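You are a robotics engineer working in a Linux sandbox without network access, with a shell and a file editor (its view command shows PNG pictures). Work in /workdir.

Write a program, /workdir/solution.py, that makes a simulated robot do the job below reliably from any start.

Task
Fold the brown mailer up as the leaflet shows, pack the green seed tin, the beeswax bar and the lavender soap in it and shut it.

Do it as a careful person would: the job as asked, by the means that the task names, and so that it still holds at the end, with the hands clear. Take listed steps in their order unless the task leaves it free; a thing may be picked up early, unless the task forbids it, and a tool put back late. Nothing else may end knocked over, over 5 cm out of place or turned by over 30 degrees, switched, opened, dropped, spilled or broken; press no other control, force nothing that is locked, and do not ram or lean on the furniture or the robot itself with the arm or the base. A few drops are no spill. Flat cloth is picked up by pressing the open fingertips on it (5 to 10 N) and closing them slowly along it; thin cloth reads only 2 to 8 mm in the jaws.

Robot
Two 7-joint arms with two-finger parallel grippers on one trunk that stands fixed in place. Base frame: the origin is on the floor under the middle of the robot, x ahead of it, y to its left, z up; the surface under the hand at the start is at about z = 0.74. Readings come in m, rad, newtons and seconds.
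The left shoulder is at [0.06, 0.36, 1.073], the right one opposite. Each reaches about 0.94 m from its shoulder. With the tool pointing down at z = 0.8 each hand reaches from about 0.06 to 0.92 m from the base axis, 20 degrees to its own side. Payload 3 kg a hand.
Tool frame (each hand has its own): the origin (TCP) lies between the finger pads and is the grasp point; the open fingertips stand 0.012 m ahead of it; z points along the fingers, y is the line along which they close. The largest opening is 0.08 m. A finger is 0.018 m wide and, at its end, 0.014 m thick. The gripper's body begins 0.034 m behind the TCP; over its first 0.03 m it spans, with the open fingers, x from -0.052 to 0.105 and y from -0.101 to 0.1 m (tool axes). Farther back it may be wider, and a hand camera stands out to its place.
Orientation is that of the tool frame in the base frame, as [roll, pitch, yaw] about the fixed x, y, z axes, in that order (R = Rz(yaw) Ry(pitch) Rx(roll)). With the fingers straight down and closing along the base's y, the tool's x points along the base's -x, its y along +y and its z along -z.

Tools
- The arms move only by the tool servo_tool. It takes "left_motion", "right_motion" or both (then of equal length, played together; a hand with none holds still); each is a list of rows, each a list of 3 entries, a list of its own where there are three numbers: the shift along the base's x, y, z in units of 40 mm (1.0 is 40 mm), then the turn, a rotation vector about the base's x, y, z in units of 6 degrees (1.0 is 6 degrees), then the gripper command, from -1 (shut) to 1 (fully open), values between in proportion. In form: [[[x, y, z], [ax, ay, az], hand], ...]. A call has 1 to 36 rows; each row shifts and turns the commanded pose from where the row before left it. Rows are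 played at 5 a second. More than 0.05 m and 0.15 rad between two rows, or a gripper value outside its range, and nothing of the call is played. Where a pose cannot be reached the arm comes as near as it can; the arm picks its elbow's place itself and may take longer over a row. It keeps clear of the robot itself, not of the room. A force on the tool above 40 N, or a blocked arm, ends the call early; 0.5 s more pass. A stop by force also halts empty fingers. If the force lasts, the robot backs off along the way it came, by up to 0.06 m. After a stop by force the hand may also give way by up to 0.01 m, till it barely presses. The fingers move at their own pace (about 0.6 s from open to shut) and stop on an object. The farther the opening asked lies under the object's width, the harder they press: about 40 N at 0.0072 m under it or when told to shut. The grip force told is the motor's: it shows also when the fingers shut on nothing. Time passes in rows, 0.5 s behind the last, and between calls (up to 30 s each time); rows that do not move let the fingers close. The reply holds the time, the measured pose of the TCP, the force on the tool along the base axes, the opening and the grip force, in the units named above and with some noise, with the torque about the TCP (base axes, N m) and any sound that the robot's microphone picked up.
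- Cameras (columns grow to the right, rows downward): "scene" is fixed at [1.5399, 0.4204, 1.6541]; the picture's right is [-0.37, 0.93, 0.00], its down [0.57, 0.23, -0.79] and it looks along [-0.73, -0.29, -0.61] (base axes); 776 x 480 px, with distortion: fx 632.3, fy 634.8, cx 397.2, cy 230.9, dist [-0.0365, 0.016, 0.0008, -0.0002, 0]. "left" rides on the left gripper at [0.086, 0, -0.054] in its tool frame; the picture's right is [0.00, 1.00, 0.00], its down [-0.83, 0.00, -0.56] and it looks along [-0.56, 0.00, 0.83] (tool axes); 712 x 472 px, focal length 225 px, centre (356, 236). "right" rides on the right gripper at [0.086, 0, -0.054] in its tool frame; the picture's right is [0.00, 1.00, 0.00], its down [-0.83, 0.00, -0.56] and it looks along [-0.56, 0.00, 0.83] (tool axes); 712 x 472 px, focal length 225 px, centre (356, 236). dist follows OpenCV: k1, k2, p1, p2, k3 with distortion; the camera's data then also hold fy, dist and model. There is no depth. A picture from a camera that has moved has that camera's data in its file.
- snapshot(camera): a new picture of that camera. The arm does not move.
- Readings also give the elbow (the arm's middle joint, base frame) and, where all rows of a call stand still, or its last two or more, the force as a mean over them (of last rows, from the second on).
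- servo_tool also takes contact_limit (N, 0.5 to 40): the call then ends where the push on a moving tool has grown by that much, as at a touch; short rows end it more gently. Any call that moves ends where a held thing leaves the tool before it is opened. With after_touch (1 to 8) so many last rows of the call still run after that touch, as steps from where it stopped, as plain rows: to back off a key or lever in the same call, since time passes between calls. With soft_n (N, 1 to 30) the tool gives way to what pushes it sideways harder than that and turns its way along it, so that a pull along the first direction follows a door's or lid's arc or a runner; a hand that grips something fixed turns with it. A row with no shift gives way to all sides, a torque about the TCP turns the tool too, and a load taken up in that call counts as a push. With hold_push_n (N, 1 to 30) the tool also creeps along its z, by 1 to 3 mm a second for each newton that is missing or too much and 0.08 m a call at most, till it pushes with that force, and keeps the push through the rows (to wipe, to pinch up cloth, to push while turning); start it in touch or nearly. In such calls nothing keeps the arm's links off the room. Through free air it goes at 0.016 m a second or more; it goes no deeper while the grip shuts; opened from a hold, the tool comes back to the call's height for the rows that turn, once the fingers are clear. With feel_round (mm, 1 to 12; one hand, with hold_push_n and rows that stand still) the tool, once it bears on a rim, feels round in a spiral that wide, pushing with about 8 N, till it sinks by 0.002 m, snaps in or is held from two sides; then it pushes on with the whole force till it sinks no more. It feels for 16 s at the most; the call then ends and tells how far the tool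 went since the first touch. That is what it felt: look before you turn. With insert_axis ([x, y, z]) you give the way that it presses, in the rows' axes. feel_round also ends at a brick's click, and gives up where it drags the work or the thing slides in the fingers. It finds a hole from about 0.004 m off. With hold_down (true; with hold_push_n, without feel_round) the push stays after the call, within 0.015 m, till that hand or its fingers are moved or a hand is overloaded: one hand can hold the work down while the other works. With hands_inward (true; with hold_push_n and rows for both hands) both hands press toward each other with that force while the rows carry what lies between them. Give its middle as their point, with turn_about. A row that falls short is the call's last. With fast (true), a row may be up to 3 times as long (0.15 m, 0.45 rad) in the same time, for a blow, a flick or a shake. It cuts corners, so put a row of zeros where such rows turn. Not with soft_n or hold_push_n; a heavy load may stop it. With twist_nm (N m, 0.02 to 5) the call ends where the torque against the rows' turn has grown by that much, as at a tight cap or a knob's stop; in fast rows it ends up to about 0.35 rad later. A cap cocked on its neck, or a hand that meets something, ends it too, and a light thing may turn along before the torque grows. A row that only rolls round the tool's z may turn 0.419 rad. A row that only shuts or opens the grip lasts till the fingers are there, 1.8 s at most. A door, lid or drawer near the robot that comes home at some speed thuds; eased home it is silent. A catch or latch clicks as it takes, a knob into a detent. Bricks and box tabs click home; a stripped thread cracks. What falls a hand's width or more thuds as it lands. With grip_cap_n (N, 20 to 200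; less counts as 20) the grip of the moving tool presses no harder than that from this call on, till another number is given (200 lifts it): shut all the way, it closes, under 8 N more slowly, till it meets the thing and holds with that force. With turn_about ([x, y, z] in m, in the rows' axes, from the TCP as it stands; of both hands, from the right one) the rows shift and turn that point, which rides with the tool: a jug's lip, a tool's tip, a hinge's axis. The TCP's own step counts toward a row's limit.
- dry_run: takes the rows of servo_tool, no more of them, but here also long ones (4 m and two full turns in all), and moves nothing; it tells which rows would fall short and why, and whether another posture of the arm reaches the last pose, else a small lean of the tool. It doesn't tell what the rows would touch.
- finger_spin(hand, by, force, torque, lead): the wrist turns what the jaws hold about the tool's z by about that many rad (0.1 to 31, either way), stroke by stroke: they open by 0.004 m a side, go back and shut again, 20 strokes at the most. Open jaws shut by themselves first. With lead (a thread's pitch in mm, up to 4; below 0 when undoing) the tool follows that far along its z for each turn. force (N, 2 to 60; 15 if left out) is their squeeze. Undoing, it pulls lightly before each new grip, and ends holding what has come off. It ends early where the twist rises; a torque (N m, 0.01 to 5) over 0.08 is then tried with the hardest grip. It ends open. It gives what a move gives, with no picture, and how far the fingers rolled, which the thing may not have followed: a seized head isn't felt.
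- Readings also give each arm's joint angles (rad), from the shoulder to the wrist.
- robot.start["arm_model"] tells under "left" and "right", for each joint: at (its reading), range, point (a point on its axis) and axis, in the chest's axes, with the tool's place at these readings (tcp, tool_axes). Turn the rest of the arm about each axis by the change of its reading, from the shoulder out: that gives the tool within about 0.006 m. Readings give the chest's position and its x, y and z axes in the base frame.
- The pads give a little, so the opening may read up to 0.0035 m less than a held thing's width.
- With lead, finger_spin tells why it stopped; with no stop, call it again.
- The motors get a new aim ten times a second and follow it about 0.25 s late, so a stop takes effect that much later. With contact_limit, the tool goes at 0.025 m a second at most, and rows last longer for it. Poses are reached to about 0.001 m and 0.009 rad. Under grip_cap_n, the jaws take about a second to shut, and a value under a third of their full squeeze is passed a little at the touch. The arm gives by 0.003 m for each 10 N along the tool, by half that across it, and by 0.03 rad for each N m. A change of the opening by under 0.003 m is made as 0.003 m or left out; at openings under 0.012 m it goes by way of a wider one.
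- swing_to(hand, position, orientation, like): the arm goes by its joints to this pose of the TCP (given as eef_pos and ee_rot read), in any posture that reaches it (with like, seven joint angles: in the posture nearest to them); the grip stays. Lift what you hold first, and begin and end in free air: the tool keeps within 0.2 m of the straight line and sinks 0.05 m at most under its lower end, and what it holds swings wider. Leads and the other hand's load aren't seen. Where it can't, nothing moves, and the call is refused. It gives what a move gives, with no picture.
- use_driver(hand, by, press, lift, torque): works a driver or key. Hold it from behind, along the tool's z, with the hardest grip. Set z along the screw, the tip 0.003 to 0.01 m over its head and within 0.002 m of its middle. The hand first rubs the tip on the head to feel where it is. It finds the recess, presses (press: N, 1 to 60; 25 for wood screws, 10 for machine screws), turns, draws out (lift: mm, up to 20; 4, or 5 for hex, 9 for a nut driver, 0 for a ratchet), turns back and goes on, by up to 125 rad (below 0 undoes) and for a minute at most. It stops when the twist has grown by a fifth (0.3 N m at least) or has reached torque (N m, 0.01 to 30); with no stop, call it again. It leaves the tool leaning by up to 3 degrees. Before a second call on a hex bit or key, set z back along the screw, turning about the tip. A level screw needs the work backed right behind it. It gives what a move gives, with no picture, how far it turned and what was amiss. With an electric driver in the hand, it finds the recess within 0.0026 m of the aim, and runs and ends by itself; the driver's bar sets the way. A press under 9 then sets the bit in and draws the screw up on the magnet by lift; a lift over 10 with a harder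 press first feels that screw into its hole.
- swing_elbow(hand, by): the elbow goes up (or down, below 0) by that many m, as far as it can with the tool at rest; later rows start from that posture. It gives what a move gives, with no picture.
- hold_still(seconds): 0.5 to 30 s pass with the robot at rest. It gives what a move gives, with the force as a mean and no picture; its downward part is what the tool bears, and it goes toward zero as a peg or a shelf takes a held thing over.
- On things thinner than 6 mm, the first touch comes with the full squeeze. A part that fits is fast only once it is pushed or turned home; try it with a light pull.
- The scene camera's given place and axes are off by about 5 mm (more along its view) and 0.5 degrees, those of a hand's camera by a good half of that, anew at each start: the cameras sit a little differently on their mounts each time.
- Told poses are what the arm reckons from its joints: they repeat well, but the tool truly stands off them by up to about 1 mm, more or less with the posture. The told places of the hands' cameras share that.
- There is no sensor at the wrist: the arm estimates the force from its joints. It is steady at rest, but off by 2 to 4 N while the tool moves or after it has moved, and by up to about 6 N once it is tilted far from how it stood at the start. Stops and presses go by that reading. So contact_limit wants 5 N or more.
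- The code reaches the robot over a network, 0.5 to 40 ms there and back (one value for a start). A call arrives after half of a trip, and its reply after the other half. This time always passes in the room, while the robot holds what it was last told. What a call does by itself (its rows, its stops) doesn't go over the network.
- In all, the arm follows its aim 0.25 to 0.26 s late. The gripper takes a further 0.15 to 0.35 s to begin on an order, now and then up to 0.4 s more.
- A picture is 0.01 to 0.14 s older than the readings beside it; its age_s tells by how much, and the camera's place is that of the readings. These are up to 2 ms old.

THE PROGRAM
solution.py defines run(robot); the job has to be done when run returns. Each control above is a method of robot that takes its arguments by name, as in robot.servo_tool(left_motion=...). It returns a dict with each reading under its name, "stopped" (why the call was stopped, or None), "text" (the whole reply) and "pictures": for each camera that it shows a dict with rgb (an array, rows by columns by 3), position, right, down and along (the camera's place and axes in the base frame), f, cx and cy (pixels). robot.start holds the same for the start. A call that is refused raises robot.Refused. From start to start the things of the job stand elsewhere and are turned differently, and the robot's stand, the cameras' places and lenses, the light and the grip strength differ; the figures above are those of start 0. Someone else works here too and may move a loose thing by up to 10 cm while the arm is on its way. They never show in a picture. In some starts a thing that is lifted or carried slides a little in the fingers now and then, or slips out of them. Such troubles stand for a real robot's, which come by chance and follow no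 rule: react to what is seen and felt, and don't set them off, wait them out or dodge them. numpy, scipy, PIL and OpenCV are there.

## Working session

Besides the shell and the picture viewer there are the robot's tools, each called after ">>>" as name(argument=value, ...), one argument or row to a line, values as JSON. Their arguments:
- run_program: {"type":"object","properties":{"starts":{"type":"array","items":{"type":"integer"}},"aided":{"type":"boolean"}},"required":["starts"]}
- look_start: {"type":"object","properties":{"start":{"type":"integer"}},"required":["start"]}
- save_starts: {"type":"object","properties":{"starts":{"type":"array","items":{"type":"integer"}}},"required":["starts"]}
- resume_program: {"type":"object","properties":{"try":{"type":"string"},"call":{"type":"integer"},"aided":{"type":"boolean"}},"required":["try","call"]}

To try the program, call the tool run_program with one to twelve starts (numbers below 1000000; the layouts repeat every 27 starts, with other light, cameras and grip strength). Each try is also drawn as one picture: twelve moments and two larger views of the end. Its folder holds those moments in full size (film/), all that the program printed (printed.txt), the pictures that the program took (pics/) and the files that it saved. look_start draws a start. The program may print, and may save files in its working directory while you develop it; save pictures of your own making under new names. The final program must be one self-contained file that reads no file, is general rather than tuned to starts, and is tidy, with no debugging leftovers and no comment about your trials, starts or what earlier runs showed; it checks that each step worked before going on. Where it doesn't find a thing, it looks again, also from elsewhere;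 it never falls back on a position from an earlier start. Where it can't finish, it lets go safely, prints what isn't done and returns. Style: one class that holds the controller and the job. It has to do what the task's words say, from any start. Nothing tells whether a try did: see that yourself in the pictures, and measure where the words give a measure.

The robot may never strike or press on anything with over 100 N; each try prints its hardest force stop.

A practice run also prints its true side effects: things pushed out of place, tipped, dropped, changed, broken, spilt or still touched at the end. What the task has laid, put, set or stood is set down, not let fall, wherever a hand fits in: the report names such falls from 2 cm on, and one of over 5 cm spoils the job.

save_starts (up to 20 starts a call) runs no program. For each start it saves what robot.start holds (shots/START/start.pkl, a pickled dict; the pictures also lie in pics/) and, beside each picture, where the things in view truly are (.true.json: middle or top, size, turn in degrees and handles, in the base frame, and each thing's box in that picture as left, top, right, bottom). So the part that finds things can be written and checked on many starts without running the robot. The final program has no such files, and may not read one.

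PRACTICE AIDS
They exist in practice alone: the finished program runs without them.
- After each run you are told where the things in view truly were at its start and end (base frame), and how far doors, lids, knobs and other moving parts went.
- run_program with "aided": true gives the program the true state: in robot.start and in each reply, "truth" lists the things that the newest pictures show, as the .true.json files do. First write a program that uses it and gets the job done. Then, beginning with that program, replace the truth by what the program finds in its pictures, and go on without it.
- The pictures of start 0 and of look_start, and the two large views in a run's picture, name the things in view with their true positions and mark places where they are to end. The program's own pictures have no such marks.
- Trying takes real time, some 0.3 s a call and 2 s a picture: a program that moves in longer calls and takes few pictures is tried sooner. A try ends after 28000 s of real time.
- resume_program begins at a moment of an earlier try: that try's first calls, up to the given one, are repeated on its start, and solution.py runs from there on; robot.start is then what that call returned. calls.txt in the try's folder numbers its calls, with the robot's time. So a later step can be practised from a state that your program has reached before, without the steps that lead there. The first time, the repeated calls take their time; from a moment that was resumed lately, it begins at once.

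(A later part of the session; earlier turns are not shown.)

```bash
cd /workdir && cat src/e_goods.py src/g_main.py dev_tail.py
```

```text
    # ------------------------------------------------------------------ choosing where to work

    def station(self, poses, outline, yaw, near, but=(), stay=0, swivel=20):
        """The place and turn of the mailer, close to these, at which the hands can take their poses.

        The poses (by hand) and the outline, which has to stay clear, are given about the mailer.
        """
        steps = np.arange(-240, 241, 12)
        places = near + np.array([(x, y, 0) for x in steps for y in steps])
        places = places[self.at(self.support, places) > 45]
        options = []
        for turned in yaw + np.arange(-swivel, swivel + 1, 10):
            spin = turn(z=turned)
            fit = np.minimum(self.room(places[:, None] + np.array(outline) @ spin.T, but).min(1) / 20, 1)
            for hand, way in poses.items():
                for tip, axes, *gap in way:
                    tips, axes = places + spin @ tip, spin @ axes
                    reach = np.minimum(self.spare_reach(hand, tips, axes), np.linalg.norm((tips - SHOULDER[hand])[:, :2], axis=1) - 300)
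                    fit = np.min([fit, reach / 25, self.hand_room(tips, axes, *gap, but=but) / 16,
                                  self.at(self.support, tips) / 25 + (tip[2] > 7)], 0)
            score = 100 * fit + self.at(self.support, places).clip(0, 120) / 2.5
            score -= np.linalg.norm((places - near) * (2, 1, 0), axis=1) / 8 + abs(turned - yaw) / 1.5
            score += stay * (turned == yaw) * (places == near).all(1)
            options.append((score.max(), places[score.argmax()], turned))
        return max(options, key=lambda option: option[0])[1:]

    # ------------------------------------------------------------------ the goods

    def grips(self, name, leans):
        """Ways to take one of the goods, the likeliest first: hand, world pose and the width in the jaws."""
        centre, yaw = self.goods[name]
        size = GOODS[name][0]
        card = self.card_points()
        card = np.c_[card, np.zeros(len(card))][card[:, 2] > 8]
        options = []
        for quarter, lean, skew, inset in itertools.product(range(4), leans, (0, -12, 12, -24, 24), (0, 9, 16)):
            width, span = size[1 - quarter % 2], size[quarter % 2]
            gap = min(80, width + 22 + abs(skew) / 2)
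            if lean > 0 and (quarter % 2 or skew or inset) or quarter % 2 and (abs(skew) > 12 or inset > span / 2 - 7):
                continue
            spin = turn(z=yaw + 90 * quarter)
            axes = spin @ turn(z=skew) @ down(0, 0, lean)
            tip = centre + spin @ (-inset, 0, 6.4 + 4.5 * sin(abs(lean))) + 5 * axes[:, 2] * (1, 1, 0)
            room = min(self.hand_room(tip, axes, gap, but=[name]), self.apart(self.hand_at(tip, axes, gap), card).min() if len(card) else 99)
            cost = 0.3 * abs(lean) + 0.6 * abs(skew) + inset + 8 * (quarter % 2) + 3 * max(0, 12 - room)
            for hand in HANDS:
                spare = self.spare_reach(hand, tip, axes)
                across = max(0, -SIDE[hand] * centre[1]) / 20
                options.append((cost + across + max(0, 25 - spare) ** 2 / 12, hand, (tip, axes, gap), width))
        return sorted(options, key=lambda option: option[0])

    def pick(self, name, leans, then=()):
        """Take one of the goods with a hand that can then take these poses. Returns it, and its pose about the good."""
        later = {hand: self.effort(hand, then) if then else 0 for hand in HANDS}
        for _ in range(5):
            grips = self.grips(name, leans)
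            options = [(cost + (later[hand] + self.effort(hand, [raised(pose, 70), pose])) / 3, hand, pose, width)
                       for side in HANDS for cost, hand, pose, width in [grip for grip in grips if grip[1] == side][:4]]
            _, hand, (tip, axes, gap), width = min(options, key=lambda option: option[0])
            centre, yaw = self.goods[name]
            hold = (tip - centre) @ turn(z=yaw), turn(z=-yaw) @ axes, gap

            def pose():
                centre, yaw = self.goods[name]
                return centre + turn(z=yaw) @ hold[0], turn(z=yaw) @ hold[1], gap

            self.park(OTHER[hand], wide=True)
            self.travel(hand, raised(pose(), 70), pose())
            if self.look_at_good(name, hand) > 25:
                continue
            self.go(hand, raised(pose(), 24), step=15)
            if self.look_at_good(name, hand) < 6 and not self.go(hand, pose(), step=6, contact_limit=8) \
                    and self.look_at_good(name, hand) < 6:
                self.grip(hand, 0, 20)
                self.shift(hand, 12 * UP, step=6)
                if abs(self.opening(hand) - width + 1) < 4.5:
                    self.held = name
                    return hand, hold
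                self.shift(hand, -12 * UP, step=6, contact_limit=6)
                self.grip(hand, gap)
            self.rise(hand, 70)
            self.look_at_good(name, hand)
        raise RuntimeError(f"could not take hold of the {name}")

    def still_held(self, hand, stop):
        """Check after a move that the jaws have not lost what they carry."""
        if self.opening(hand) < 25:
            raise RuntimeError(f"the {self.held} slipped out of the jaws")
        if stop:
            raise RuntimeError(stop)

    def set_down(self, hand):
        """Lower what a hand holds till it rests, let it go and rise."""
        tip, axes = self.aim[hand]
        self.go(hand, (np.array([*tip[:2], 4 + 4.5 * np.hypot(*axes[:2, 2])]), axes), step=4, contact_limit=6)
        self.grip(hand, self.opening(hand) + 16)
        self.rise(hand, 60)

    def in_the_way(self):
        return [name for name, (centre, _) in self.goods.items()
                if name not in self.stowed and (self.at(self.siding, centre) < 30 or self.grips(name, (5,))[0][0] > 45)]

    def clear_table(self):
        """Move the goods out of the way of the work; one that lies far off is drawn nearer first, if that helps."""
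        for _ in range(2 * len(GOODS)):
            if not self.in_the_way():
                return
            name = min(self.in_the_way(), key=lambda name: np.linalg.norm(self.goods[name][0]))
            hand, hold = self.pick(name, (0, -15, -28, -36, -42))
            lean, options = np.degrees(np.arccos(min(1, -hold[1][2, 2]))), []
            for rank, spot in enumerate(self.spots(hand, lean)):
                options += [(cost + 6 * rank, *more) for cost, *more in self.carries(hand, hold, spot)]
                if min(option[0] for option in options) < 40:
                    break
            _, way, place = min(options, key=lambda option: option[0])
            self.still_held(hand, self.go(hand, *way[:-1], raised(way[-1], 10), step=25))
            self.set_down(hand)
            self.goods[name], self.held = place, None
            self.stowed.update([name] * (lean < 10))
            self.look_at_good(name, hand)

    def spots(self, hand, lean):
        """Free places for what a hand holds, the best first: beside the work and then, for a leaning hand, on the way there."""
        others = [np.linalg.norm(PLANE - centre, axis=2) - 84 for name, (centre, _) in self.goods.items() if name != self.held]
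        reach, away = np.linalg.norm(GRID - SHOULDER[hand][:2], axis=2), np.linalg.norm(PLANE - self.work_place[0], axis=2)
        free = np.min([self.support - 38, self.room(PLANE, GOODS) - 90, *others], 0)
        beside = np.min([free, self.siding - 40, reach - 330 - 9 * lean, 740 - reach, 420 - away], 0).clip(None, 4) - (reach + 2 * away) / 300
        nearer = np.minimum(free, 690 - reach).clip(None, 4) - np.linalg.norm(PLANE - self.goods[self.held][0], axis=2) / 100
        for score in [beside] * 4 + [nearer] * 2:
            if score is beside and lean > 10 and score.max() < -5 or score is nearer and lean < 10:
                continue
            spot = PLANE[np.unravel_index(score.argmax(), score.shape)]
            yield spot + 3 * self.at(self.footprint(), spot) * UP
            score[np.linalg.norm(PLANE - spot, axis=2) < 60] = -np.inf

    def carries(self, hand, hold, spot):
        """Ways to carry what a hand holds low over the table to a spot: cost, poses, and how it then lies."""
        centre, yaw = self.goods[self.held]
        around = self.surroundings(hand)
        bend = (self.work_place[0] - (centre + spot) / 2) * (np.linalg.norm(spot - centre) > 250)
        for by in sorted(range(-180, 181, 30), key=abs):
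            way = []
            for t, rise in [(t, 36) for t in np.linspace(0, 1, 10)] + [(1, 0), (1, 60)]:
                spin = turn(z=yaw + by * np.clip(2 * t - 0.2, 0, 1))
                way.append((centre + (spot - centre) * t + 2 * t * (1 - t) * bend + spin @ hold[0] + rise * UP, spin @ hold[1]))
            legs = [(np.linspace(start, end, 6), axes) for (start, _), (end, axes) in zip(way, way[1:])]
            room = min(min(self.hand_room(tips, axes, hold[2] - 10).min(), self.room(tips).min() - 30) for tips, axes in legs[1:])
            cost = abs(by) / 15 + (1000 - room if room < 8 else self.follow(hand, self.joints(hand), way, around)[0])
            yield cost, way[:-1], (spot, yaw + by)
            if cost < 15:
                return

    def pack(self, name):
        """Put one of the goods in the mailer, unless it lies there; from then on it is part of it."""
        def inside():
            return (np.abs(self.local(self.goods[name][0])[:2]) < (64, 30)).all()

        if not inside():
            self.put_in(name)
        if inside():
            del self.goods[name]

    def put_in(self, name):
        """Set one of the goods down in the mailer and slide it to its place, clear of the next one."""
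        side, release, rest = PLACES[name]
        width = GOODS[name][0][1]
        axes = down(-90, -5)
        over, low = (np.array([release, -4.0, 100]), axes), (np.array([release, 1, 17 if side else 22.5]), axes)
        start, end = (release - side * (width / 2 + 22), rest - side * (width / 2 + 12))
        slide = [(np.array([x, 1, 17]), axes) for x in (start, end, end - side * 8)]
        out = [(np.array([0, y, z]), axes) for y, z in ((-4, 70), (-4, 120), (-34, 150))]
        hand, _ = self.pick(name, (5,), [self.world(pose) for pose in (over, low, *slide[:2], out[-1])])
        self.still_held(hand, self.rise(hand, 70))
        self.come(hand, (np.array([release, -45.0, 105]), axes), over, low, *slide[:2], out[-1])
        self.look()
        self.still_held(hand, self.work(hand, over, raised(low, 20), step=15))
        self.work(hand, low, step=5, contact_limit=8)
        self.grip(hand, width + 7)
        self.work(hand, raised(low, 15), step=5)
        if side:
            self.work(hand, raised(slide[0], 15), step=10)
            self.grip(hand, 0)
            self.work(hand, *slide, step=5)
        self.work(hand, *out[:2], step=20)
        self.goods[name], self.held = (self.centre + turn(z=self.yaw) @ (rest, 0, 3), self.yaw + 90), None
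        self.look_at_good(name, hand)
        self.shift(hand, turn(z=self.yaw) @ (out[2][0] - out[1][0]))


    def survey(self):
        """Find the blank, the leaflet and the goods, and calibrate the cameras on the blank."""
        self.move(*[[raised(self.aim[hand], max(0, 330 - self.aim[hand][0][2]))] for hand in HANDS], step=40)
        views = self.snap("scene", *HANDS)
        for apart in (0, 260, 380):
            if apart:
                views += self.look_from(480, 0, apart, 135)
            if self.find_blank(views):
                break
        else:
            raise RuntimeError("the blank is not to be seen")
        x, y, _ = self.world((PIVOT, np.eye(3)))[0]
        views += self.look_from(max(x - 190, 380), y, 190, 135) + self.look_from(min(x + 50, 660), y, 190, 45)
        self.calibrate(views)
        covered = self.map_table(views)
        self.goods = {name: self.seek_good(name, views) for name in GOODS}
        self.map_clutter(covered)
        self.plan_work()

    def recover(self, creases):
        """After a mishap, put down what is held, get both hands clear and look afresh."""
        if self.reply["stopped"]:
            self.aim = {hand: self.pose(hand) for hand in HANDS}
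        self.pressing = None
        self.move(*[[self.pose(hand)] for hand in HANDS], step=4)
        low = sorted((hand for hand in HANDS if self.aim[hand][0][2] < 200), key=lambda hand: -self.aim[hand][0][2])
        for hand in low:
                if self.held and self.opening(hand) > 25 and self.gap[hand] == 0:
                    self.set_down(hand)
                else:
                    self.let_go(hand, max(self.gap[hand], self.opening(hand) + 16 * (self.opening(hand) > 1)), 80)
        if self.siding is None:
            return
        for hand in low:
            self.rise(hand, 130)
        self.park(*HANDS)
        self.look(*creases)
        if self.held:
            self.goods[self.held], self.held = self.seek_good(self.held, self.snap("scene", *HANDS)), None

    def attempt(self, name, work, done, creases):
        """Do a step until it is seen to be done; whatever goes wrong, get clear before the next try."""
        for _ in range(4):
            for action in [work] + [partial(self.recover, creases)] * 3:
                try:
                    action()
                    break
                except Exception as trouble:
                    print(f"{name}: {trouble}")
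            if done():
                return True
        return False

    def run(self):
        steps = list(self.steps())
        for index, step in enumerate(steps):
            if not self.attempt(*step):
                print("Not done: " + ", ".join(name for name, *_ in steps[index:]))
                return
        print("The mailer is folded, packed and shut.")


def run(robot):
    MailerJob(robot).run()


# ======================================================================= development harness
import builtins, pickle, time, os, traceback, glob
np.set_printoptions(precision=1, suppress=True, linewidth=220)
NAMES = {"front": "front wall", "back": "back wall", "lid": "lid", "tuck": "tuck flap"}
for _s, _w in ((1, "right"), (-1, "left")):
    for _k, _n in (("front ear", "front ear"), ("back ear", "back ear"), ("outer", "outer wall"), ("top", "wall top"), ("inner", "inner wall"), ("wing", "lid wing")):
        NAMES[_k, _s] = f"{_w} {_n}"
SHORT = {k: "".join(w[0] for w in n.split()) if n != "lid" else n for k, n in NAMES.items()}
def log(*a):
    with open("log.txt", "a") as f: builtins.print(*a, file=f)
def where():
    f = sys._getframe(); o = []
    while f:
        if f.f_code.co_name in vars(MailerJob) and f.f_code.co_name not in ("move", "go", "work", "come", "attempt", "run", "shift", "snap", "track"): o.append(f"{f.f_code.co_name}:{f.f_lineno}")
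        f = f.f_back
    return "<".join(o[:3])
class Proxy:
    def __init__(s, robot):
        s.r = robot; s.start = robot.start; s.Refused = robot.Refused; s.n = 0; s.T = {}; s.job = None; s.take(robot.start); s.pics = []
    def take(s, o):
        for t in o.get("truth") or []: s.T[t["name"]] = t
    def __getattr__(s, name):
        def call(**kw):
            try: o = getattr(s.r, name)(**kw)
            except s.Refused as e:
                s.n += 1; log(s.n, "REFUSED", name, str(e)[:200], where()); raise
            s.n += 1; s.take(o); j = s.job
            if name == "snapshot": s.pics.append((kw["camera"], o["pictures"][kw["camera"]])); return o
            old, j.reply = j.reply, o
            hands = [h for h in HANDS if h + "_motion" in kw or kw.get("hand") == h or name == "servo_tool" and j.pressing == h and o["stopped"]] or HANDS
            txt = " | ".join(f"{h[0]} {j.local(j.pose(h)[0])} e{j.local(j.pose(h)[0]) - j.local(j.aim[h][0]) if name != 'swing_to' else ''} F{np.array(o[h + '_wrist_force']) @ turn(z=j.yaw)} g{j.opening(h):.1f}" for h in hands)
            j.reply = old
            extra = [l for l in o["text"].split("\n") if "heard" in l or "out of reach" in l]
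            log(f"  {s.n} {o['clock']:.0f}s {where()} {txt} {s.brief()}", *extra, "STOP " + o["stopped"][:110] if o["stopped"] else "")
            return o
        return call
    last = {}
    def brief(s, full=False):
        if "brown mailer" not in s.T: return ""
        m = s.T["brown mailer"]; now = {SHORT[k]: s.T["brown mailer " + n]["now"] for k, n in NAMES.items() if "brown mailer " + n in s.T}
        now.update(x=m["centre"][0] * 1000, y=m["centre"][1] * 1000, yaw=m["yaw"], tilt=m["tilt"])
        ch = {k: v for k, v in now.items() if abs(v - s.last.get(k, 0)) > 1.4 or full and abs(v) > 1.4}; s.last = {**s.last, **ch}
        return " ".join(f"{k}={v:.0f}" for k, v in ch.items())
class Dev(MailerJob):
    def true_state(s):
        T = s.robot.T; st = s.state.copy()
        if "brown mailer" in T:
            m = T["brown mailer"]; st[:3] = *np.array(m["centre"][:2]) * 1000, s.yaw + wrap(m["yaw"] - s.yaw)
            piv = [(T["brown mailer " + NAMES[k]]["pivot"], PANELS[k][1]) for k in ("front", "back", ("outer", 1), ("outer", -1)) if "brown mailer " + NAMES[k] in T]
            if len(piv) == 4 and m["tilt"] < 2:
                W, L = (np.array([p[i][:2] for p in piv], float) for i in (0, 1)); W *= 1000
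                st[:2] = (W.mean(0) * 4 + st[:2]) / 5; W -= W.mean(0)
                st[2] += 0.6 * wrap(np.degrees(np.arctan2((L[:, 0] * W[:, 1] - L[:, 1] * W[:, 0]).sum(), (L * W).sum())) - st[2])
        for i, k in enumerate(CREASES):
            if "brown mailer " + NAMES[k] in T: st[3 + i] = T["brown mailer " + NAMES[k]]["now"]
        return st
    def dump(s, kind, **more):
        r = s.robot; pics, r.pics = r.pics, []
        keep = {k: v for k, v in s.reply.items() if k.startswith(("left", "right"))}
        for _, p in pics: p["jpg"] = cv2.imencode(".jpg", p["rgb"][..., ::-1], [1, 98, cv2.IMWRITE_JPEG_SAMPLING_FACTOR, cv2.IMWRITE_JPEG_SAMPLING_FACTOR_444])[1]
        pickle.dump(dict(kind=kind, where=where(), pics=[(c, {k: v for k, v in p.items() if k != "rgb"}) for c, p in pics], reply=keep, state=s.state.copy(),
                         true=s.true_state(), T=dict(r.T), goods=dict(s.goods), locked=set(s.locked), certainty=s.certainty, held=s.held, mounts=dict(s.mounts), wood=dict(s.wood), **more), open(f"d{r.n + s.base:04}_{kind}.pkl", "wb"))
    def true_good(s, name):
        t = s.robot.T[name]; return np.array([t["centre"][0] * 1000, t["centre"][1] * 1000, t['foot_top_z'][0] * 1000 - TABLE]), t["yaw"]
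    def view(s, camera, picture):
        v = super().view(camera, picture)
        if s.siding is None: s.surveyed.append((camera, picture, {k: v for k, v in s.reply.items() if k.startswith(("left", "right"))}))
        return v
    def calibrate(s, views):
        pickle.dump(dict(views=s.surveyed, state=s.state.copy(), true=s.true_state(), T=dict(s.robot.T)), open("survey.pkl", "wb")); s.robot.pics = []
        super().calibrate(views); log("  CALIB", *s.mounts.values(), "err", (s.state - s.true_state())[:3], "scores", np.array([s.agreement([v], 0.8)[0] for v in views]))
    def good_err(s, name, seen):
        return f"ERR {seen[0] - s.true_good(name)[0]} {wrap(2 * (seen[1] - s.true_good(name)[1])) / 2:.0f} t{s.robot.T[name]['tilt']}" if name in s.robot.T else ""
    def seek_good(s, name, views):
        seen = super().seek_good(name, views); log(f"  {s.robot.n} SEEK {name} {seen[0]} {seen[1]:.0f} {s.good_err(name, seen)}")
        if s.siding is not None: s.dump("seek", name=name)
        return seen
    def plan_work(s):
        super().plan_work(); l = s.robot.T.get("mailer leaflet"); log("  PLAN", s.work_place, "from", s.state[:3], "leaflet", s.leaflet, *(("err", (s.leaflet[0] - np.array(l["centre"]) * 1000) @ turn(z=s.leaflet[1]) + (0, 96.5, 0)) if l and s.leaflet else ()))
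    def track(s, views, creases):
        s.dump("look", creases=creases); was = s.state.copy(); true = s.true_state(); t = time.time()
        try: super().track(views, creases)
        finally:
            if "track" in TRUTH: s.state = true
            log(f"  {s.robot.n} LOOK {where()} {time.time() - t:.0f}s", [round(f[0]) for f in s.fits], f"moved {(s.state - was)[:3]}", " ".join(f"{SHORT[k]}={s.angle(k):.0f}" for k in creases if abs(s.angle(k)) > 3),
                *(("ERR", (s.state - true)[:3], " ".join(f"{SHORT[k]}={e:.0f}" for k, e in zip(CREASES, (s.state - true)[3:]) if abs(e) > 3.5)) if s.robot.T else ()))
    def look_at_good(s, name, hand):
        was = dict(s.goods)
        try: d = super().look_at_good(name, hand)
        finally: s.dump("good", name=name, hand=hand, was=was)
        log(f"  {s.robot.n} GOOD {name} {s.goods[name][0]} {s.goods[name][1]:.0f} moved {d:.1f} {s.good_err(name, s.goods[name])}"); return d
    def recover(s, creases):
        try: super().recover(creases)
        except Exception as e: log("TROUBLE in recover", repr(e)[:200], "<".join(f"{f.name}:{f.lineno}" for f in traceback.extract_tb(e.__traceback__)[:0:-1])); raise
    def attempt(s, name, work, done, creases):
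        s.index += 1
        if s.index < s.first: return True
        if s.index > LAST: return False
        keep = {k: v for k, v in vars(s).items() if k not in ("robot", "reply", "surveyed", "first", "base")}
        pickle.dump((keep, s.robot.T, s.robot.n + s.base), open(f"step{s.index:02}.pkl", "wb"))
        t = time.time(); log(f"== step {s.index} {name} at call {s.robot.n + s.base}")
        tries = [0]
        def logged():
            tries[0] += 1
            if tries[0] > TRIES: raise SystemExit
            try: work()
            except Exception as e: log("TROUBLE", repr(e)[:200], "<".join(f"{f.name}:{f.lineno}" for f in traceback.extract_tb(e.__traceback__)[:0:-1])); raise
            finally: log(f"-- {name}: {s.robot.brief(True)} est {s.state}")
        try: ok = super().attempt(name, logged, done, creases)
        except SystemExit: ok = False
        log(f"== {'ok' if ok else 'FAILED'} {name} tries {tries[0]} real {time.time() - t:.0f}s"); return ok
import sys
def run(robot):
    p = Proxy(robot); j = Dev(p); p.job = j; j.surveyed = []; j.index = -1; j.first = 0; j.base = 0
    if RESUME:
        keep, T, j.base = pickle.load(open(f"/workdir/runs/{RESUME[0]}/step{RESUME[1]:02}.pkl", "rb")); vars(j).update(keep); p.T = {**T, **p.T}
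        j.first, j.index = RESUME[1], -1; j.pressing = None; j.look()
    try: j.run()
    except Exception: log(traceback.format_exc()); raise
```

```bash
cd /workdir && sed -n 1,320p src/f_fold.py
```

```text
    # ------------------------------------------------------------------ poses about the mailer

    @staticmethod
    def finger_extent(axes, normal):
        """How far the shut fingertips reach from their middle along a direction."""
        return 9.6 * abs(normal @ axes[:, 0]) + 12 * abs(normal @ axes[:, 1])

    @staticmethod
    def on_wall(side, angle, radius, lean, x=0.0, camera=None, extent=8.0):
        """Fingertips against the outside of the front (-1) or back (1) wall, at a radius from its crease."""
        y = 51.5 + radius * cos(angle) + 1.5 * sin(angle) + extent * cos(lean)
        z = 1.5 + radius * sin(angle) - 1.5 * cos(angle) - extent * sin(lean)
        return np.array([x, side * y, z]), down(90 * side if camera is None else camera, lean * side), 0

    def on_ear(self, side, wall, wall_angle, angle, radius, height, axes):
        """Fingertips against the outside of an ear of the front (-1) or back (1) wall."""
        up = np.array([0, wall * cos(wall_angle), sin(wall_angle)])
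        inward = np.array([0, -wall * sin(wall_angle), cos(wall_angle)])
        out = np.array([side, 0, 0])
        normal = out * sin(angle) - inward * cos(angle)
        touch = (side * 90, wall * 51.5, 1.5) + up * height + radius * (out * cos(angle) + inward * sin(angle))
        return touch + normal * (1.5 + self.finger_extent(axes, normal)), axes, 0

    @staticmethod
    def tilted(side, tilt, pose):
        """A pose carried along as one side of the mailer is raised about the opposite edge of its floor."""
        spin, edge = turn(y=-side * tilt), np.array([-side * 93, 0, 0])
        return (edge + spin @ (pose[0] - edge), spin @ pose[1], *pose[2:])

    def on_flap(self, side, outer, bend, radius, lean, deeper=0.0, tilt=0.0, y=0.0, gap=0.0, out=0.0):
        """The back of a finger against a side flap's inner wall, which is bent against its outer wall."""
        x, z = (93.3, 1.5) + sum(length * np.array([cos(angle), sin(angle)]) for length, angle in (
            (58, outer), (6.9, outer + bend / 2), (radius, outer + bend), (1.5, outer + bend - 90)))
        axes = down(-90, 0, side * lean)
        touch = self.tilted(side, tilt, (np.array([side * x, y, z]), axes))[0]
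        return touch + deeper * axes[:, 2] + (12 + gap / 2) * np.array([side * cos(lean), 0, -sin(lean)]) + (side * out, 0, 0), axes, gap

    @staticmethod
    def astride(side, x, z, gap, lean=0.0):
        """The jaws astride a side wall, with the outer finger's pad at x and z."""
        return np.array([side * (x - gap / 2 * cos(lean)), 0, z + gap / 2 * sin(lean)]), down(-90, 0, side * lean)

    @staticmethod
    def on_lid(angle, height):
        """A point up the lid, which stands at an angle, and the ways up it and out of its inside."""
        up = np.array([0, -sin(angle - 1.5), cos(angle - 1.5)])
        return (0, 53, 59.5) + height * up, up, np.array([0, -up[2], up[1]])

    def on_wing(self, side, angle, height, radius, lid, swivel, out=0.0):
        """A corner of the fingertips against the outside of a wing."""
        point, _, forward = self.on_lid(lid, height)
        outward = np.array([side, 0, 0])
        normal = outward * sin(angle) - forward * cos(angle)
        axes = turn(z=side * swivel) @ down(90 - 90 * side, 0, 42 * side)
        corner = axes @ (np.tanh(4 * normal @ axes) * (9.6, 12, 0))
        touch = point + outward * (82 + out) + radius * (outward * cos(angle) + forward * sin(angle))
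        return touch + corner + normal * (1.5 + self.finger_extent(axes, normal) - normal @ corner), axes, 0

    def on_tuck(self, lid, angle, radius, lean, off=0.0, deeper=0.0):
        """An edge of the fingertips on the outside of the tuck flap."""
        _, along, inward = self.on_lid(lid + angle, 0)
        axes = down(-90, -lean)
        touch = self.on_lid(lid, 99.6)[0] + radius * along - (1.5 + off) * inward + (0, deeper, 0)
        return touch + axes @ (-9 * np.tanh(8 * inward @ axes[:, 0]), 0, 0.6), axes, 0

    def round_tuck(self, lid, angle):
        """The jaws on both faces of the tuck flap, from its left corner."""
        along = self.on_lid(lid + angle, 0)[1]
        return self.on_lid(lid, 99.6)[0] + 26 * along + (-58, 0, 0), turn(x=lid + angle - 1.5) @ down(0, 0, -55)

    def round_front(self, x, camera, lean=0.0, height=38.0):
        """The jaws on both faces of the front wall, from above."""
        angle = np.clip(self.angle("front"), 78, 92)
        return np.array([x, -51.5 - (height + 5) / np.tan(np.radians(angle)), height]), down(camera, angle - 90, lean)

    # ------------------------------------------------------------------ holding and moving the mailer

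    def take_hold(self, hand, pose, *then, partner=()):
        """Close the jaws on card at the pose that a function gives, after a close look."""
        def back(distance):
            tip, axes = pose()
            return tip - distance * axes[:, 2], axes, 36

        self.come(hand, raised(back(35), 35), pose(), *then, partner=partner)
        self.look()
        self.work(hand, back(35))
        if self.work(hand, pose(), step=8, contact_limit=7):
            raise RuntimeError("the fingers came down on the card")
        self.grip(hand, 0)
        if not 1.2 < self.opening(hand) < 14:
            raise RuntimeError("the jaws missed the card")

    def front_hold(self, hand):
        side = SIDE[hand]
        return self.round_front(-56 * side, 90 + 90 * side, -30 * side)

    @staticmethod
    def side_hold(hand):
        return np.array([-90.0 * SIDE[hand], -22, 42]), down(-90, -38)

    def settle(self, poses, outline, yaw):
        """Move the mailer to where these poses can be taken, unless they can be here."""
        upright = self.angle("front") > 66
        yaw = yaw if upright and abs(wrap(self.yaw - yaw)) > 23 else self.yaw
        near = self.centre if yaw == self.yaw else np.array([max(self.work_place[0][0], 560 - yaw / 1.7), self.centre[1], 0])
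        place, yaw = self.station(poses, outline, yaw, near, stay=35 * (yaw == self.yaw), swivel=20 * upright)
        if np.linalg.norm(place - self.centre) < 13 and yaw == self.yaw:
            return
        if upright:
            self.carry(place, yaw)
        else:
            self.drag(place)
        self.park(*HANDS)
        self.look()

    def drag(self, place):
        """Slide the mailer along under a fingertip on its floor."""
        way = [(np.array([0, -8, 6]) + t * self.local(place), down(-90)) for t in np.linspace(0, 1, 4)]
        hand = min(HANDS, key=lambda hand: self.effort(hand, [self.world(pose) for pose in way]))
        self.park(OTHER[hand], wide=True)
        self.pin(hand, *way[0][0][:2], way[0][1], 9, *way)
        self.shift(hand, 1.08 * (place - self.centre), step=6)
        self.state[:2] = place[:2]
        self.lift_off(100)

    def carry(self, place, yaw):
        """Move and turn the mailer by its front wall, just clear of the table."""
        by = wrap(yaw - self.yaw)
        options = []
        for hand, camera in itertools.product(HANDS, (0, 180)):
            tip, axes = self.round_front(0, camera)
            way = [((place - self.centre) * t @ turn(z=self.yaw) + turn(z=by * t) @ tip + 7 * UP, turn(z=by * t) @ axes)
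                   for t in np.linspace(0, 1, 7)]
            cost = self.effort(hand, [self.world(pose) for pose in way])
            room = min(self.hand_room(*self.world(pose)) for pose in way)
            options.append((cost + 8 * max(0, 15 - room), hand, camera, way))
        _, hand, camera, way = min(options, key=lambda option: option[0])
        self.park(OTHER[hand], wide=True)
        self.take_hold(hand, lambda: self.round_front(0, camera), *way)
        tip, axes = self.aim[hand]
        by, start = wrap(yaw - self.yaw), self.centre
        way = [(start + (place - start) * t + turn(z=by * t) @ (tip - start), turn(z=by * t) @ axes) for t in np.linspace(0, 1, 7)]
        try:
            stop = self.go(hand, *[raised(pose, 7) for pose in way], way[-1], step=14, sweep=4)
        finally:
            by = turn_between(axes, self.pose(hand)[1])[2]
            self.state[:3] = *(self.pose(hand)[0] + turn(z=by) @ (start - tip))[:2], self.yaw + by
        if stop:
            raise RuntimeError(stop)
        self.let_go(hand)

    # ------------------------------------------------------------------ laying the blank out

    def plan_work(self):
        """Choose where the blank is to lie, and map how far each cell of the table is out of the work's way."""
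        circle = [(233 * cos(angle), 37 + 233 * sin(angle), 0) for angle in range(0, 360, 15)]
        poses = {"right": [(PIVOT, down(-90, -8)), self.on_wall(-1, 1, 68, 3, 30), self.on_wall(-1, 1, 66, 0, 30, 0),
                           self.on_wall(-1, 55, 45, 22, 30), self.on_wall(-1, 135, 45, 24, 30)],
                 "left": [(np.array([-25, 12, 6]), down(90, 22)), self.on_wall(1, 8, 215, 42)]}
        self.work_place = place, yaw = self.station(poses, circle, 0, np.array([560, self.centre[1], 0]), GOODS)
        pivot = place + turn(z=yaw) @ PIVOT
        drag = pivot - self.world((PIVOT, np.eye(3)))[0]
        free = np.any([self.footprint(drag * t) for t in np.linspace(0, 1, 5)], 0)
        free |= self.stencil([self.oblong(110, 420, 210)], place, yaw)
        free |= (np.linalg.norm(GRID - pivot[:2], axis=2) < 233) | self.stencil([self.oblong(220, 470, 20)], place, 0)
        behind = (GRID[..., 0] > place[0]) & (np.abs(GRID[..., 1] - place[1]) < 200)
        self.siding = self.distance_to(free | behind)

    def lay_out(self):
        """Pin the blank with one fingertip, drag it to its place and push it round the pin with the other hand."""
        place, yaw = self.work_place
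        goal = place + turn(z=yaw) @ PIVOT
        for _ in range(24):
            pivot = self.centre + turn(z=self.yaw) @ PIVOT
            drag, by = goal - pivot, wrap(yaw - self.yaw)
            there = np.linalg.norm(drag) < 16
            if there and abs(by) < 5:
                break
            hand = "right" if there or self.spare_reach("right", pivot, down(-90, -8)) > 12 else "left"
            axes = down(90 * SIDE[hand], 8 * SIDE[hand])
            if hand != self.pressing or np.linalg.norm(self.aim[hand][0] - pivot) > 32:
                if self.pressing:
                    self.lift_off(40)
                if self.aim[hand][0][2] > 60 or np.linalg.norm(self.aim[hand][0] - pivot) > 120:
                    self.park(OTHER[hand], wide=hand == "left")
                    pushes = [(goal + 200 * turn(z=angle)[:, 0], down(90)) for angle in (130, 80, 30) if hand == "right"]
                    self.travel(hand, (pivot + 70 * UP, axes, 0), (pivot, axes), (goal, axes), partner=pushes)
                    self.look()
                pivot = self.centre + turn(z=self.yaw) @ PIVOT
                self.go(hand, (pivot + 30 * UP, axes), (pivot + 6 * UP, axes), step=15)
                self.press(hand, 9)
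                self.look()
            elif there:
                self.push_round(1.1 * by)
            else:
                self.go(hand, (self.aim[hand][0] + drag * (1.15, 1.15, 0), axes), step=6)
                self.state[:2] += drag[:2]
                self.look()
        if self.pressing:
            self.lift_off(50)
        self.park(*HANDS)
        self.look()

    def push_round(self, by):
        """One stroke of the left fingertips on an edge of the blank, round the pin of the right ones."""
        sense = np.sign(by)
        pin = self.pose("right")[0] * (1, 1, 0)
        edges = (((188, -47), (0, -1), 70), ((-188, 47), (0, 1), 70), ((81, 224), (1, 0), 45), ((-137, -76), (-1, 0), 40),
                 ((101, -105.7), (0.07, -1), 20), ((-118, 191), (-0.3, 0.95), 14))
        other = self.spheres("right", self.joints("right"))
        options = []
        for (point, normal, most), camera in itertools.product(edges, (60, 90, 120)):
            point, normal = (np.array([sense * x, y, 0]) @ turn(z=-self.yaw) for x, y in (point, normal))
            arm = self.centre + point - pin
            axes, way = down(camera), []
            for angle in np.linspace(0, np.clip(by, -most, most), int(min(abs(by), most) / 6) + 2):
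                spin = turn(z=angle)
                tip = pin + spin @ (arm + normal * self.finger_extent(axes, spin @ normal)) + 0.3 * UP
                beside = abs(wrap(bearing(tip - pin) - camera)) < 75 and wrap(bearing(tip - pin) - bearing(pin - SHOULDER["left"]) - 60) > -8
                balls = np.vstack([self.hand_at(tip + rise * UP, axes) for rise in (0, 100)])
                room = min(self.hand_room(tip, axes), self.apart(balls, other).min(), np.hypot(*(tip - SHOULDER["left"])[:2]) - 315)
                if not beside or min(self.spare_reach("left", tip, axes), room) < 12:
                    break
                way.append((tip, axes, 0))
                reached = angle
            if len(way) > 1:
                options.append((abs(reached) - self.posture("left", way[::4] + way[-1:])[0] / 3, abs(reached), way, normal))
        for _, angle, way, normal in sorted(options, key=lambda option: -option[0]):
            start, end = ((pose[0] + 10 * turn(z=turned) @ normal, *pose[1:]) for pose, turned in ((way[0], 0), (way[-1], sense * angle)))
            if any(self.routes("left", [raised(start, 50), start, *way[::4]])):
                break
        else:
            raise RuntimeError("no edge of the blank is in reach")
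        self.travel("left", raised(start, 50), start, *way[::4])
        self.go("left", raised(start, 10), raised(start, 4), start, *way, end, raised(end, 20), (end[0] + (end[0] - pin) / 8 + 90 * UP, end[1]), step=12)
        by = 0.9 * sense * angle
        self.state[:3] = *(pin + turn(z=by) @ (self.centre - pin) - angle / 3.5 * turn(z=by / 2) @ normal)[:2], self.yaw + by
        self.look()

    # ------------------------------------------------------------------ front and back walls

    def pin(self, hand, x, y, axes, force, *then, partner=()):
        """Come over a point of the mailer, look, and press it on the table."""
        low = np.array([x, y, 11.0]), axes, 0
        self.come(hand, raised(low, 80), low, *then, partner=partner)
        self.look()
        self.work(hand, raised(low, 40), low, step=15)
        self.press(hand, force)

    def rub(self, angle, radius=55):
        return self.on_wall(-1, angle, radius, -1, 30, 0, 12)

    def rub_front_up(self):
        """Feel for the table and for the flat front wall's edge, press on that and rub it up."""
        self.come("right", raised(self.rub(0, 66), 60), self.rub(0), self.rub(40))
        self.look()
        self.work("right", raised(self.rub(0, 66), 8), step=12)
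        self.work("right", raised(self.rub(0, 66), -3), step=2.5)
        table = self.pose("right")[0][2]
        self.work("right", *[raised(self.rub(0, radius), table) for radius in (66, 54)], step=2.5)
        give = self.local(self.aim["right"][0] - self.pose("right")[0] + self.centre)[1]
        radius = np.clip(54 + give - 6, 49, 55)
        self.work("right", *[raised(self.rub(angle, radius), table) for angle in (0, 0, 4, 8, 15, 22, 30, 38)], step=2.5)
        self.wait(3)
        self.work("right", self.rub(28, 56), self.rub(18, 70), raised(self.rub(18, 70), 35), step=6)
        self.expect({"front": 15})

    def fold_front(self):
        """Raise the front wall's edge off the table, then get under it and bend it well past upright."""
        def bend(angle, radius=45, lean=24):
            return self.on_wall(-1, angle, radius, lean, 30, extent=10)

        self.pin("left", -25, 12, down(90, 22), 19, partner=[self.rub(0), self.rub(40), bend(35, 48, 20), bend(138)])
        if self.angle("front") < 12:
            self.rub_front_up()
        start = max(2, self.angle("front") - 20)
        way = [bend(*values) for values in ((2, 53.5, 3), (8, 53.5, 5), (16, 53.5, 8), (25, 52, 14), (35, 48, 20), (55, 45, 22),
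                                            (75,), (90,), (105,), (120,), (130,), (138,)) if values[0] >= start]
        outside = bend(start, 70, 3)
        self.come("right", raised(outside, 50), outside, *way[::3])
        self.work("right", raised(outside, 8), outside, step=12)
        self.work("right", *way, step=4.5)
        self.wait(6)
        self.work("right", *map(bend, (120, 100, 80, 60)), bend(60, 90), step=10)
        self.expect({"front": 80})
        self.lift_off(70)
        self.park(*HANDS)
        self.look("front")

    def crease_back(self):
        """The lid is too limp to lift the back wall by, so hold that flat and swing the floor up instead."""
        def swung(angle, lean):
            return np.array([60, 51.5 - 103 * cos(angle) + 34 * sin(lean), 1.5 + 103 * sin(angle) + 34 * cos(lean)]), down(0, lean)

        way = [swung(*values) for values in ((10, -4), (20, -2), (35, 0), (50, 2), (65, 3), (80, 4), (90, 5), (96, 6))]
        presser = np.array([-65.0, 84, 6]), down(90, 22)
        self.settle({"right": [swung(0, -4), way[-1]], "left": [presser]}, BLANK, 0)
        self.pin("left", *presser[0][:2], presser[1], 18, partner=way[1::2])
        self.take_hold("right", lambda: self.round_front(60, 0, height=35.5), *way[1::2])
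        stop = self.work("right", swung(0, -4), *way, step=8)
        if not stop:
            self.wait(10)
            stop = self.work("right", *way[-3:2:-1], step=8)
        if stop:
            raise RuntimeError(stop)
        self.lift_off(25)
        self.work("left", (np.array([-65, 130, 70]), presser[1]), (np.array([-65, 300, 90]), presser[1]))
        self.work("right", *way[2::-1], swung(0, -4), step=8)
        self.let_go("right", 40)
        self.expect({"front": 38, "back": 46})
        self.park(*HANDS)
        self.look("front", "back")

    def fold_walls(self):
        """Bend the back wall and then the front wall so far over that they spring back to upright."""
        def back(angle, radius=47, lean=42):
            return self.on_wall(1, angle, radius, lean)

        def front(angle, radius=47, lean=42):
            return self.on_wall(-1, angle, radius, lean)
```

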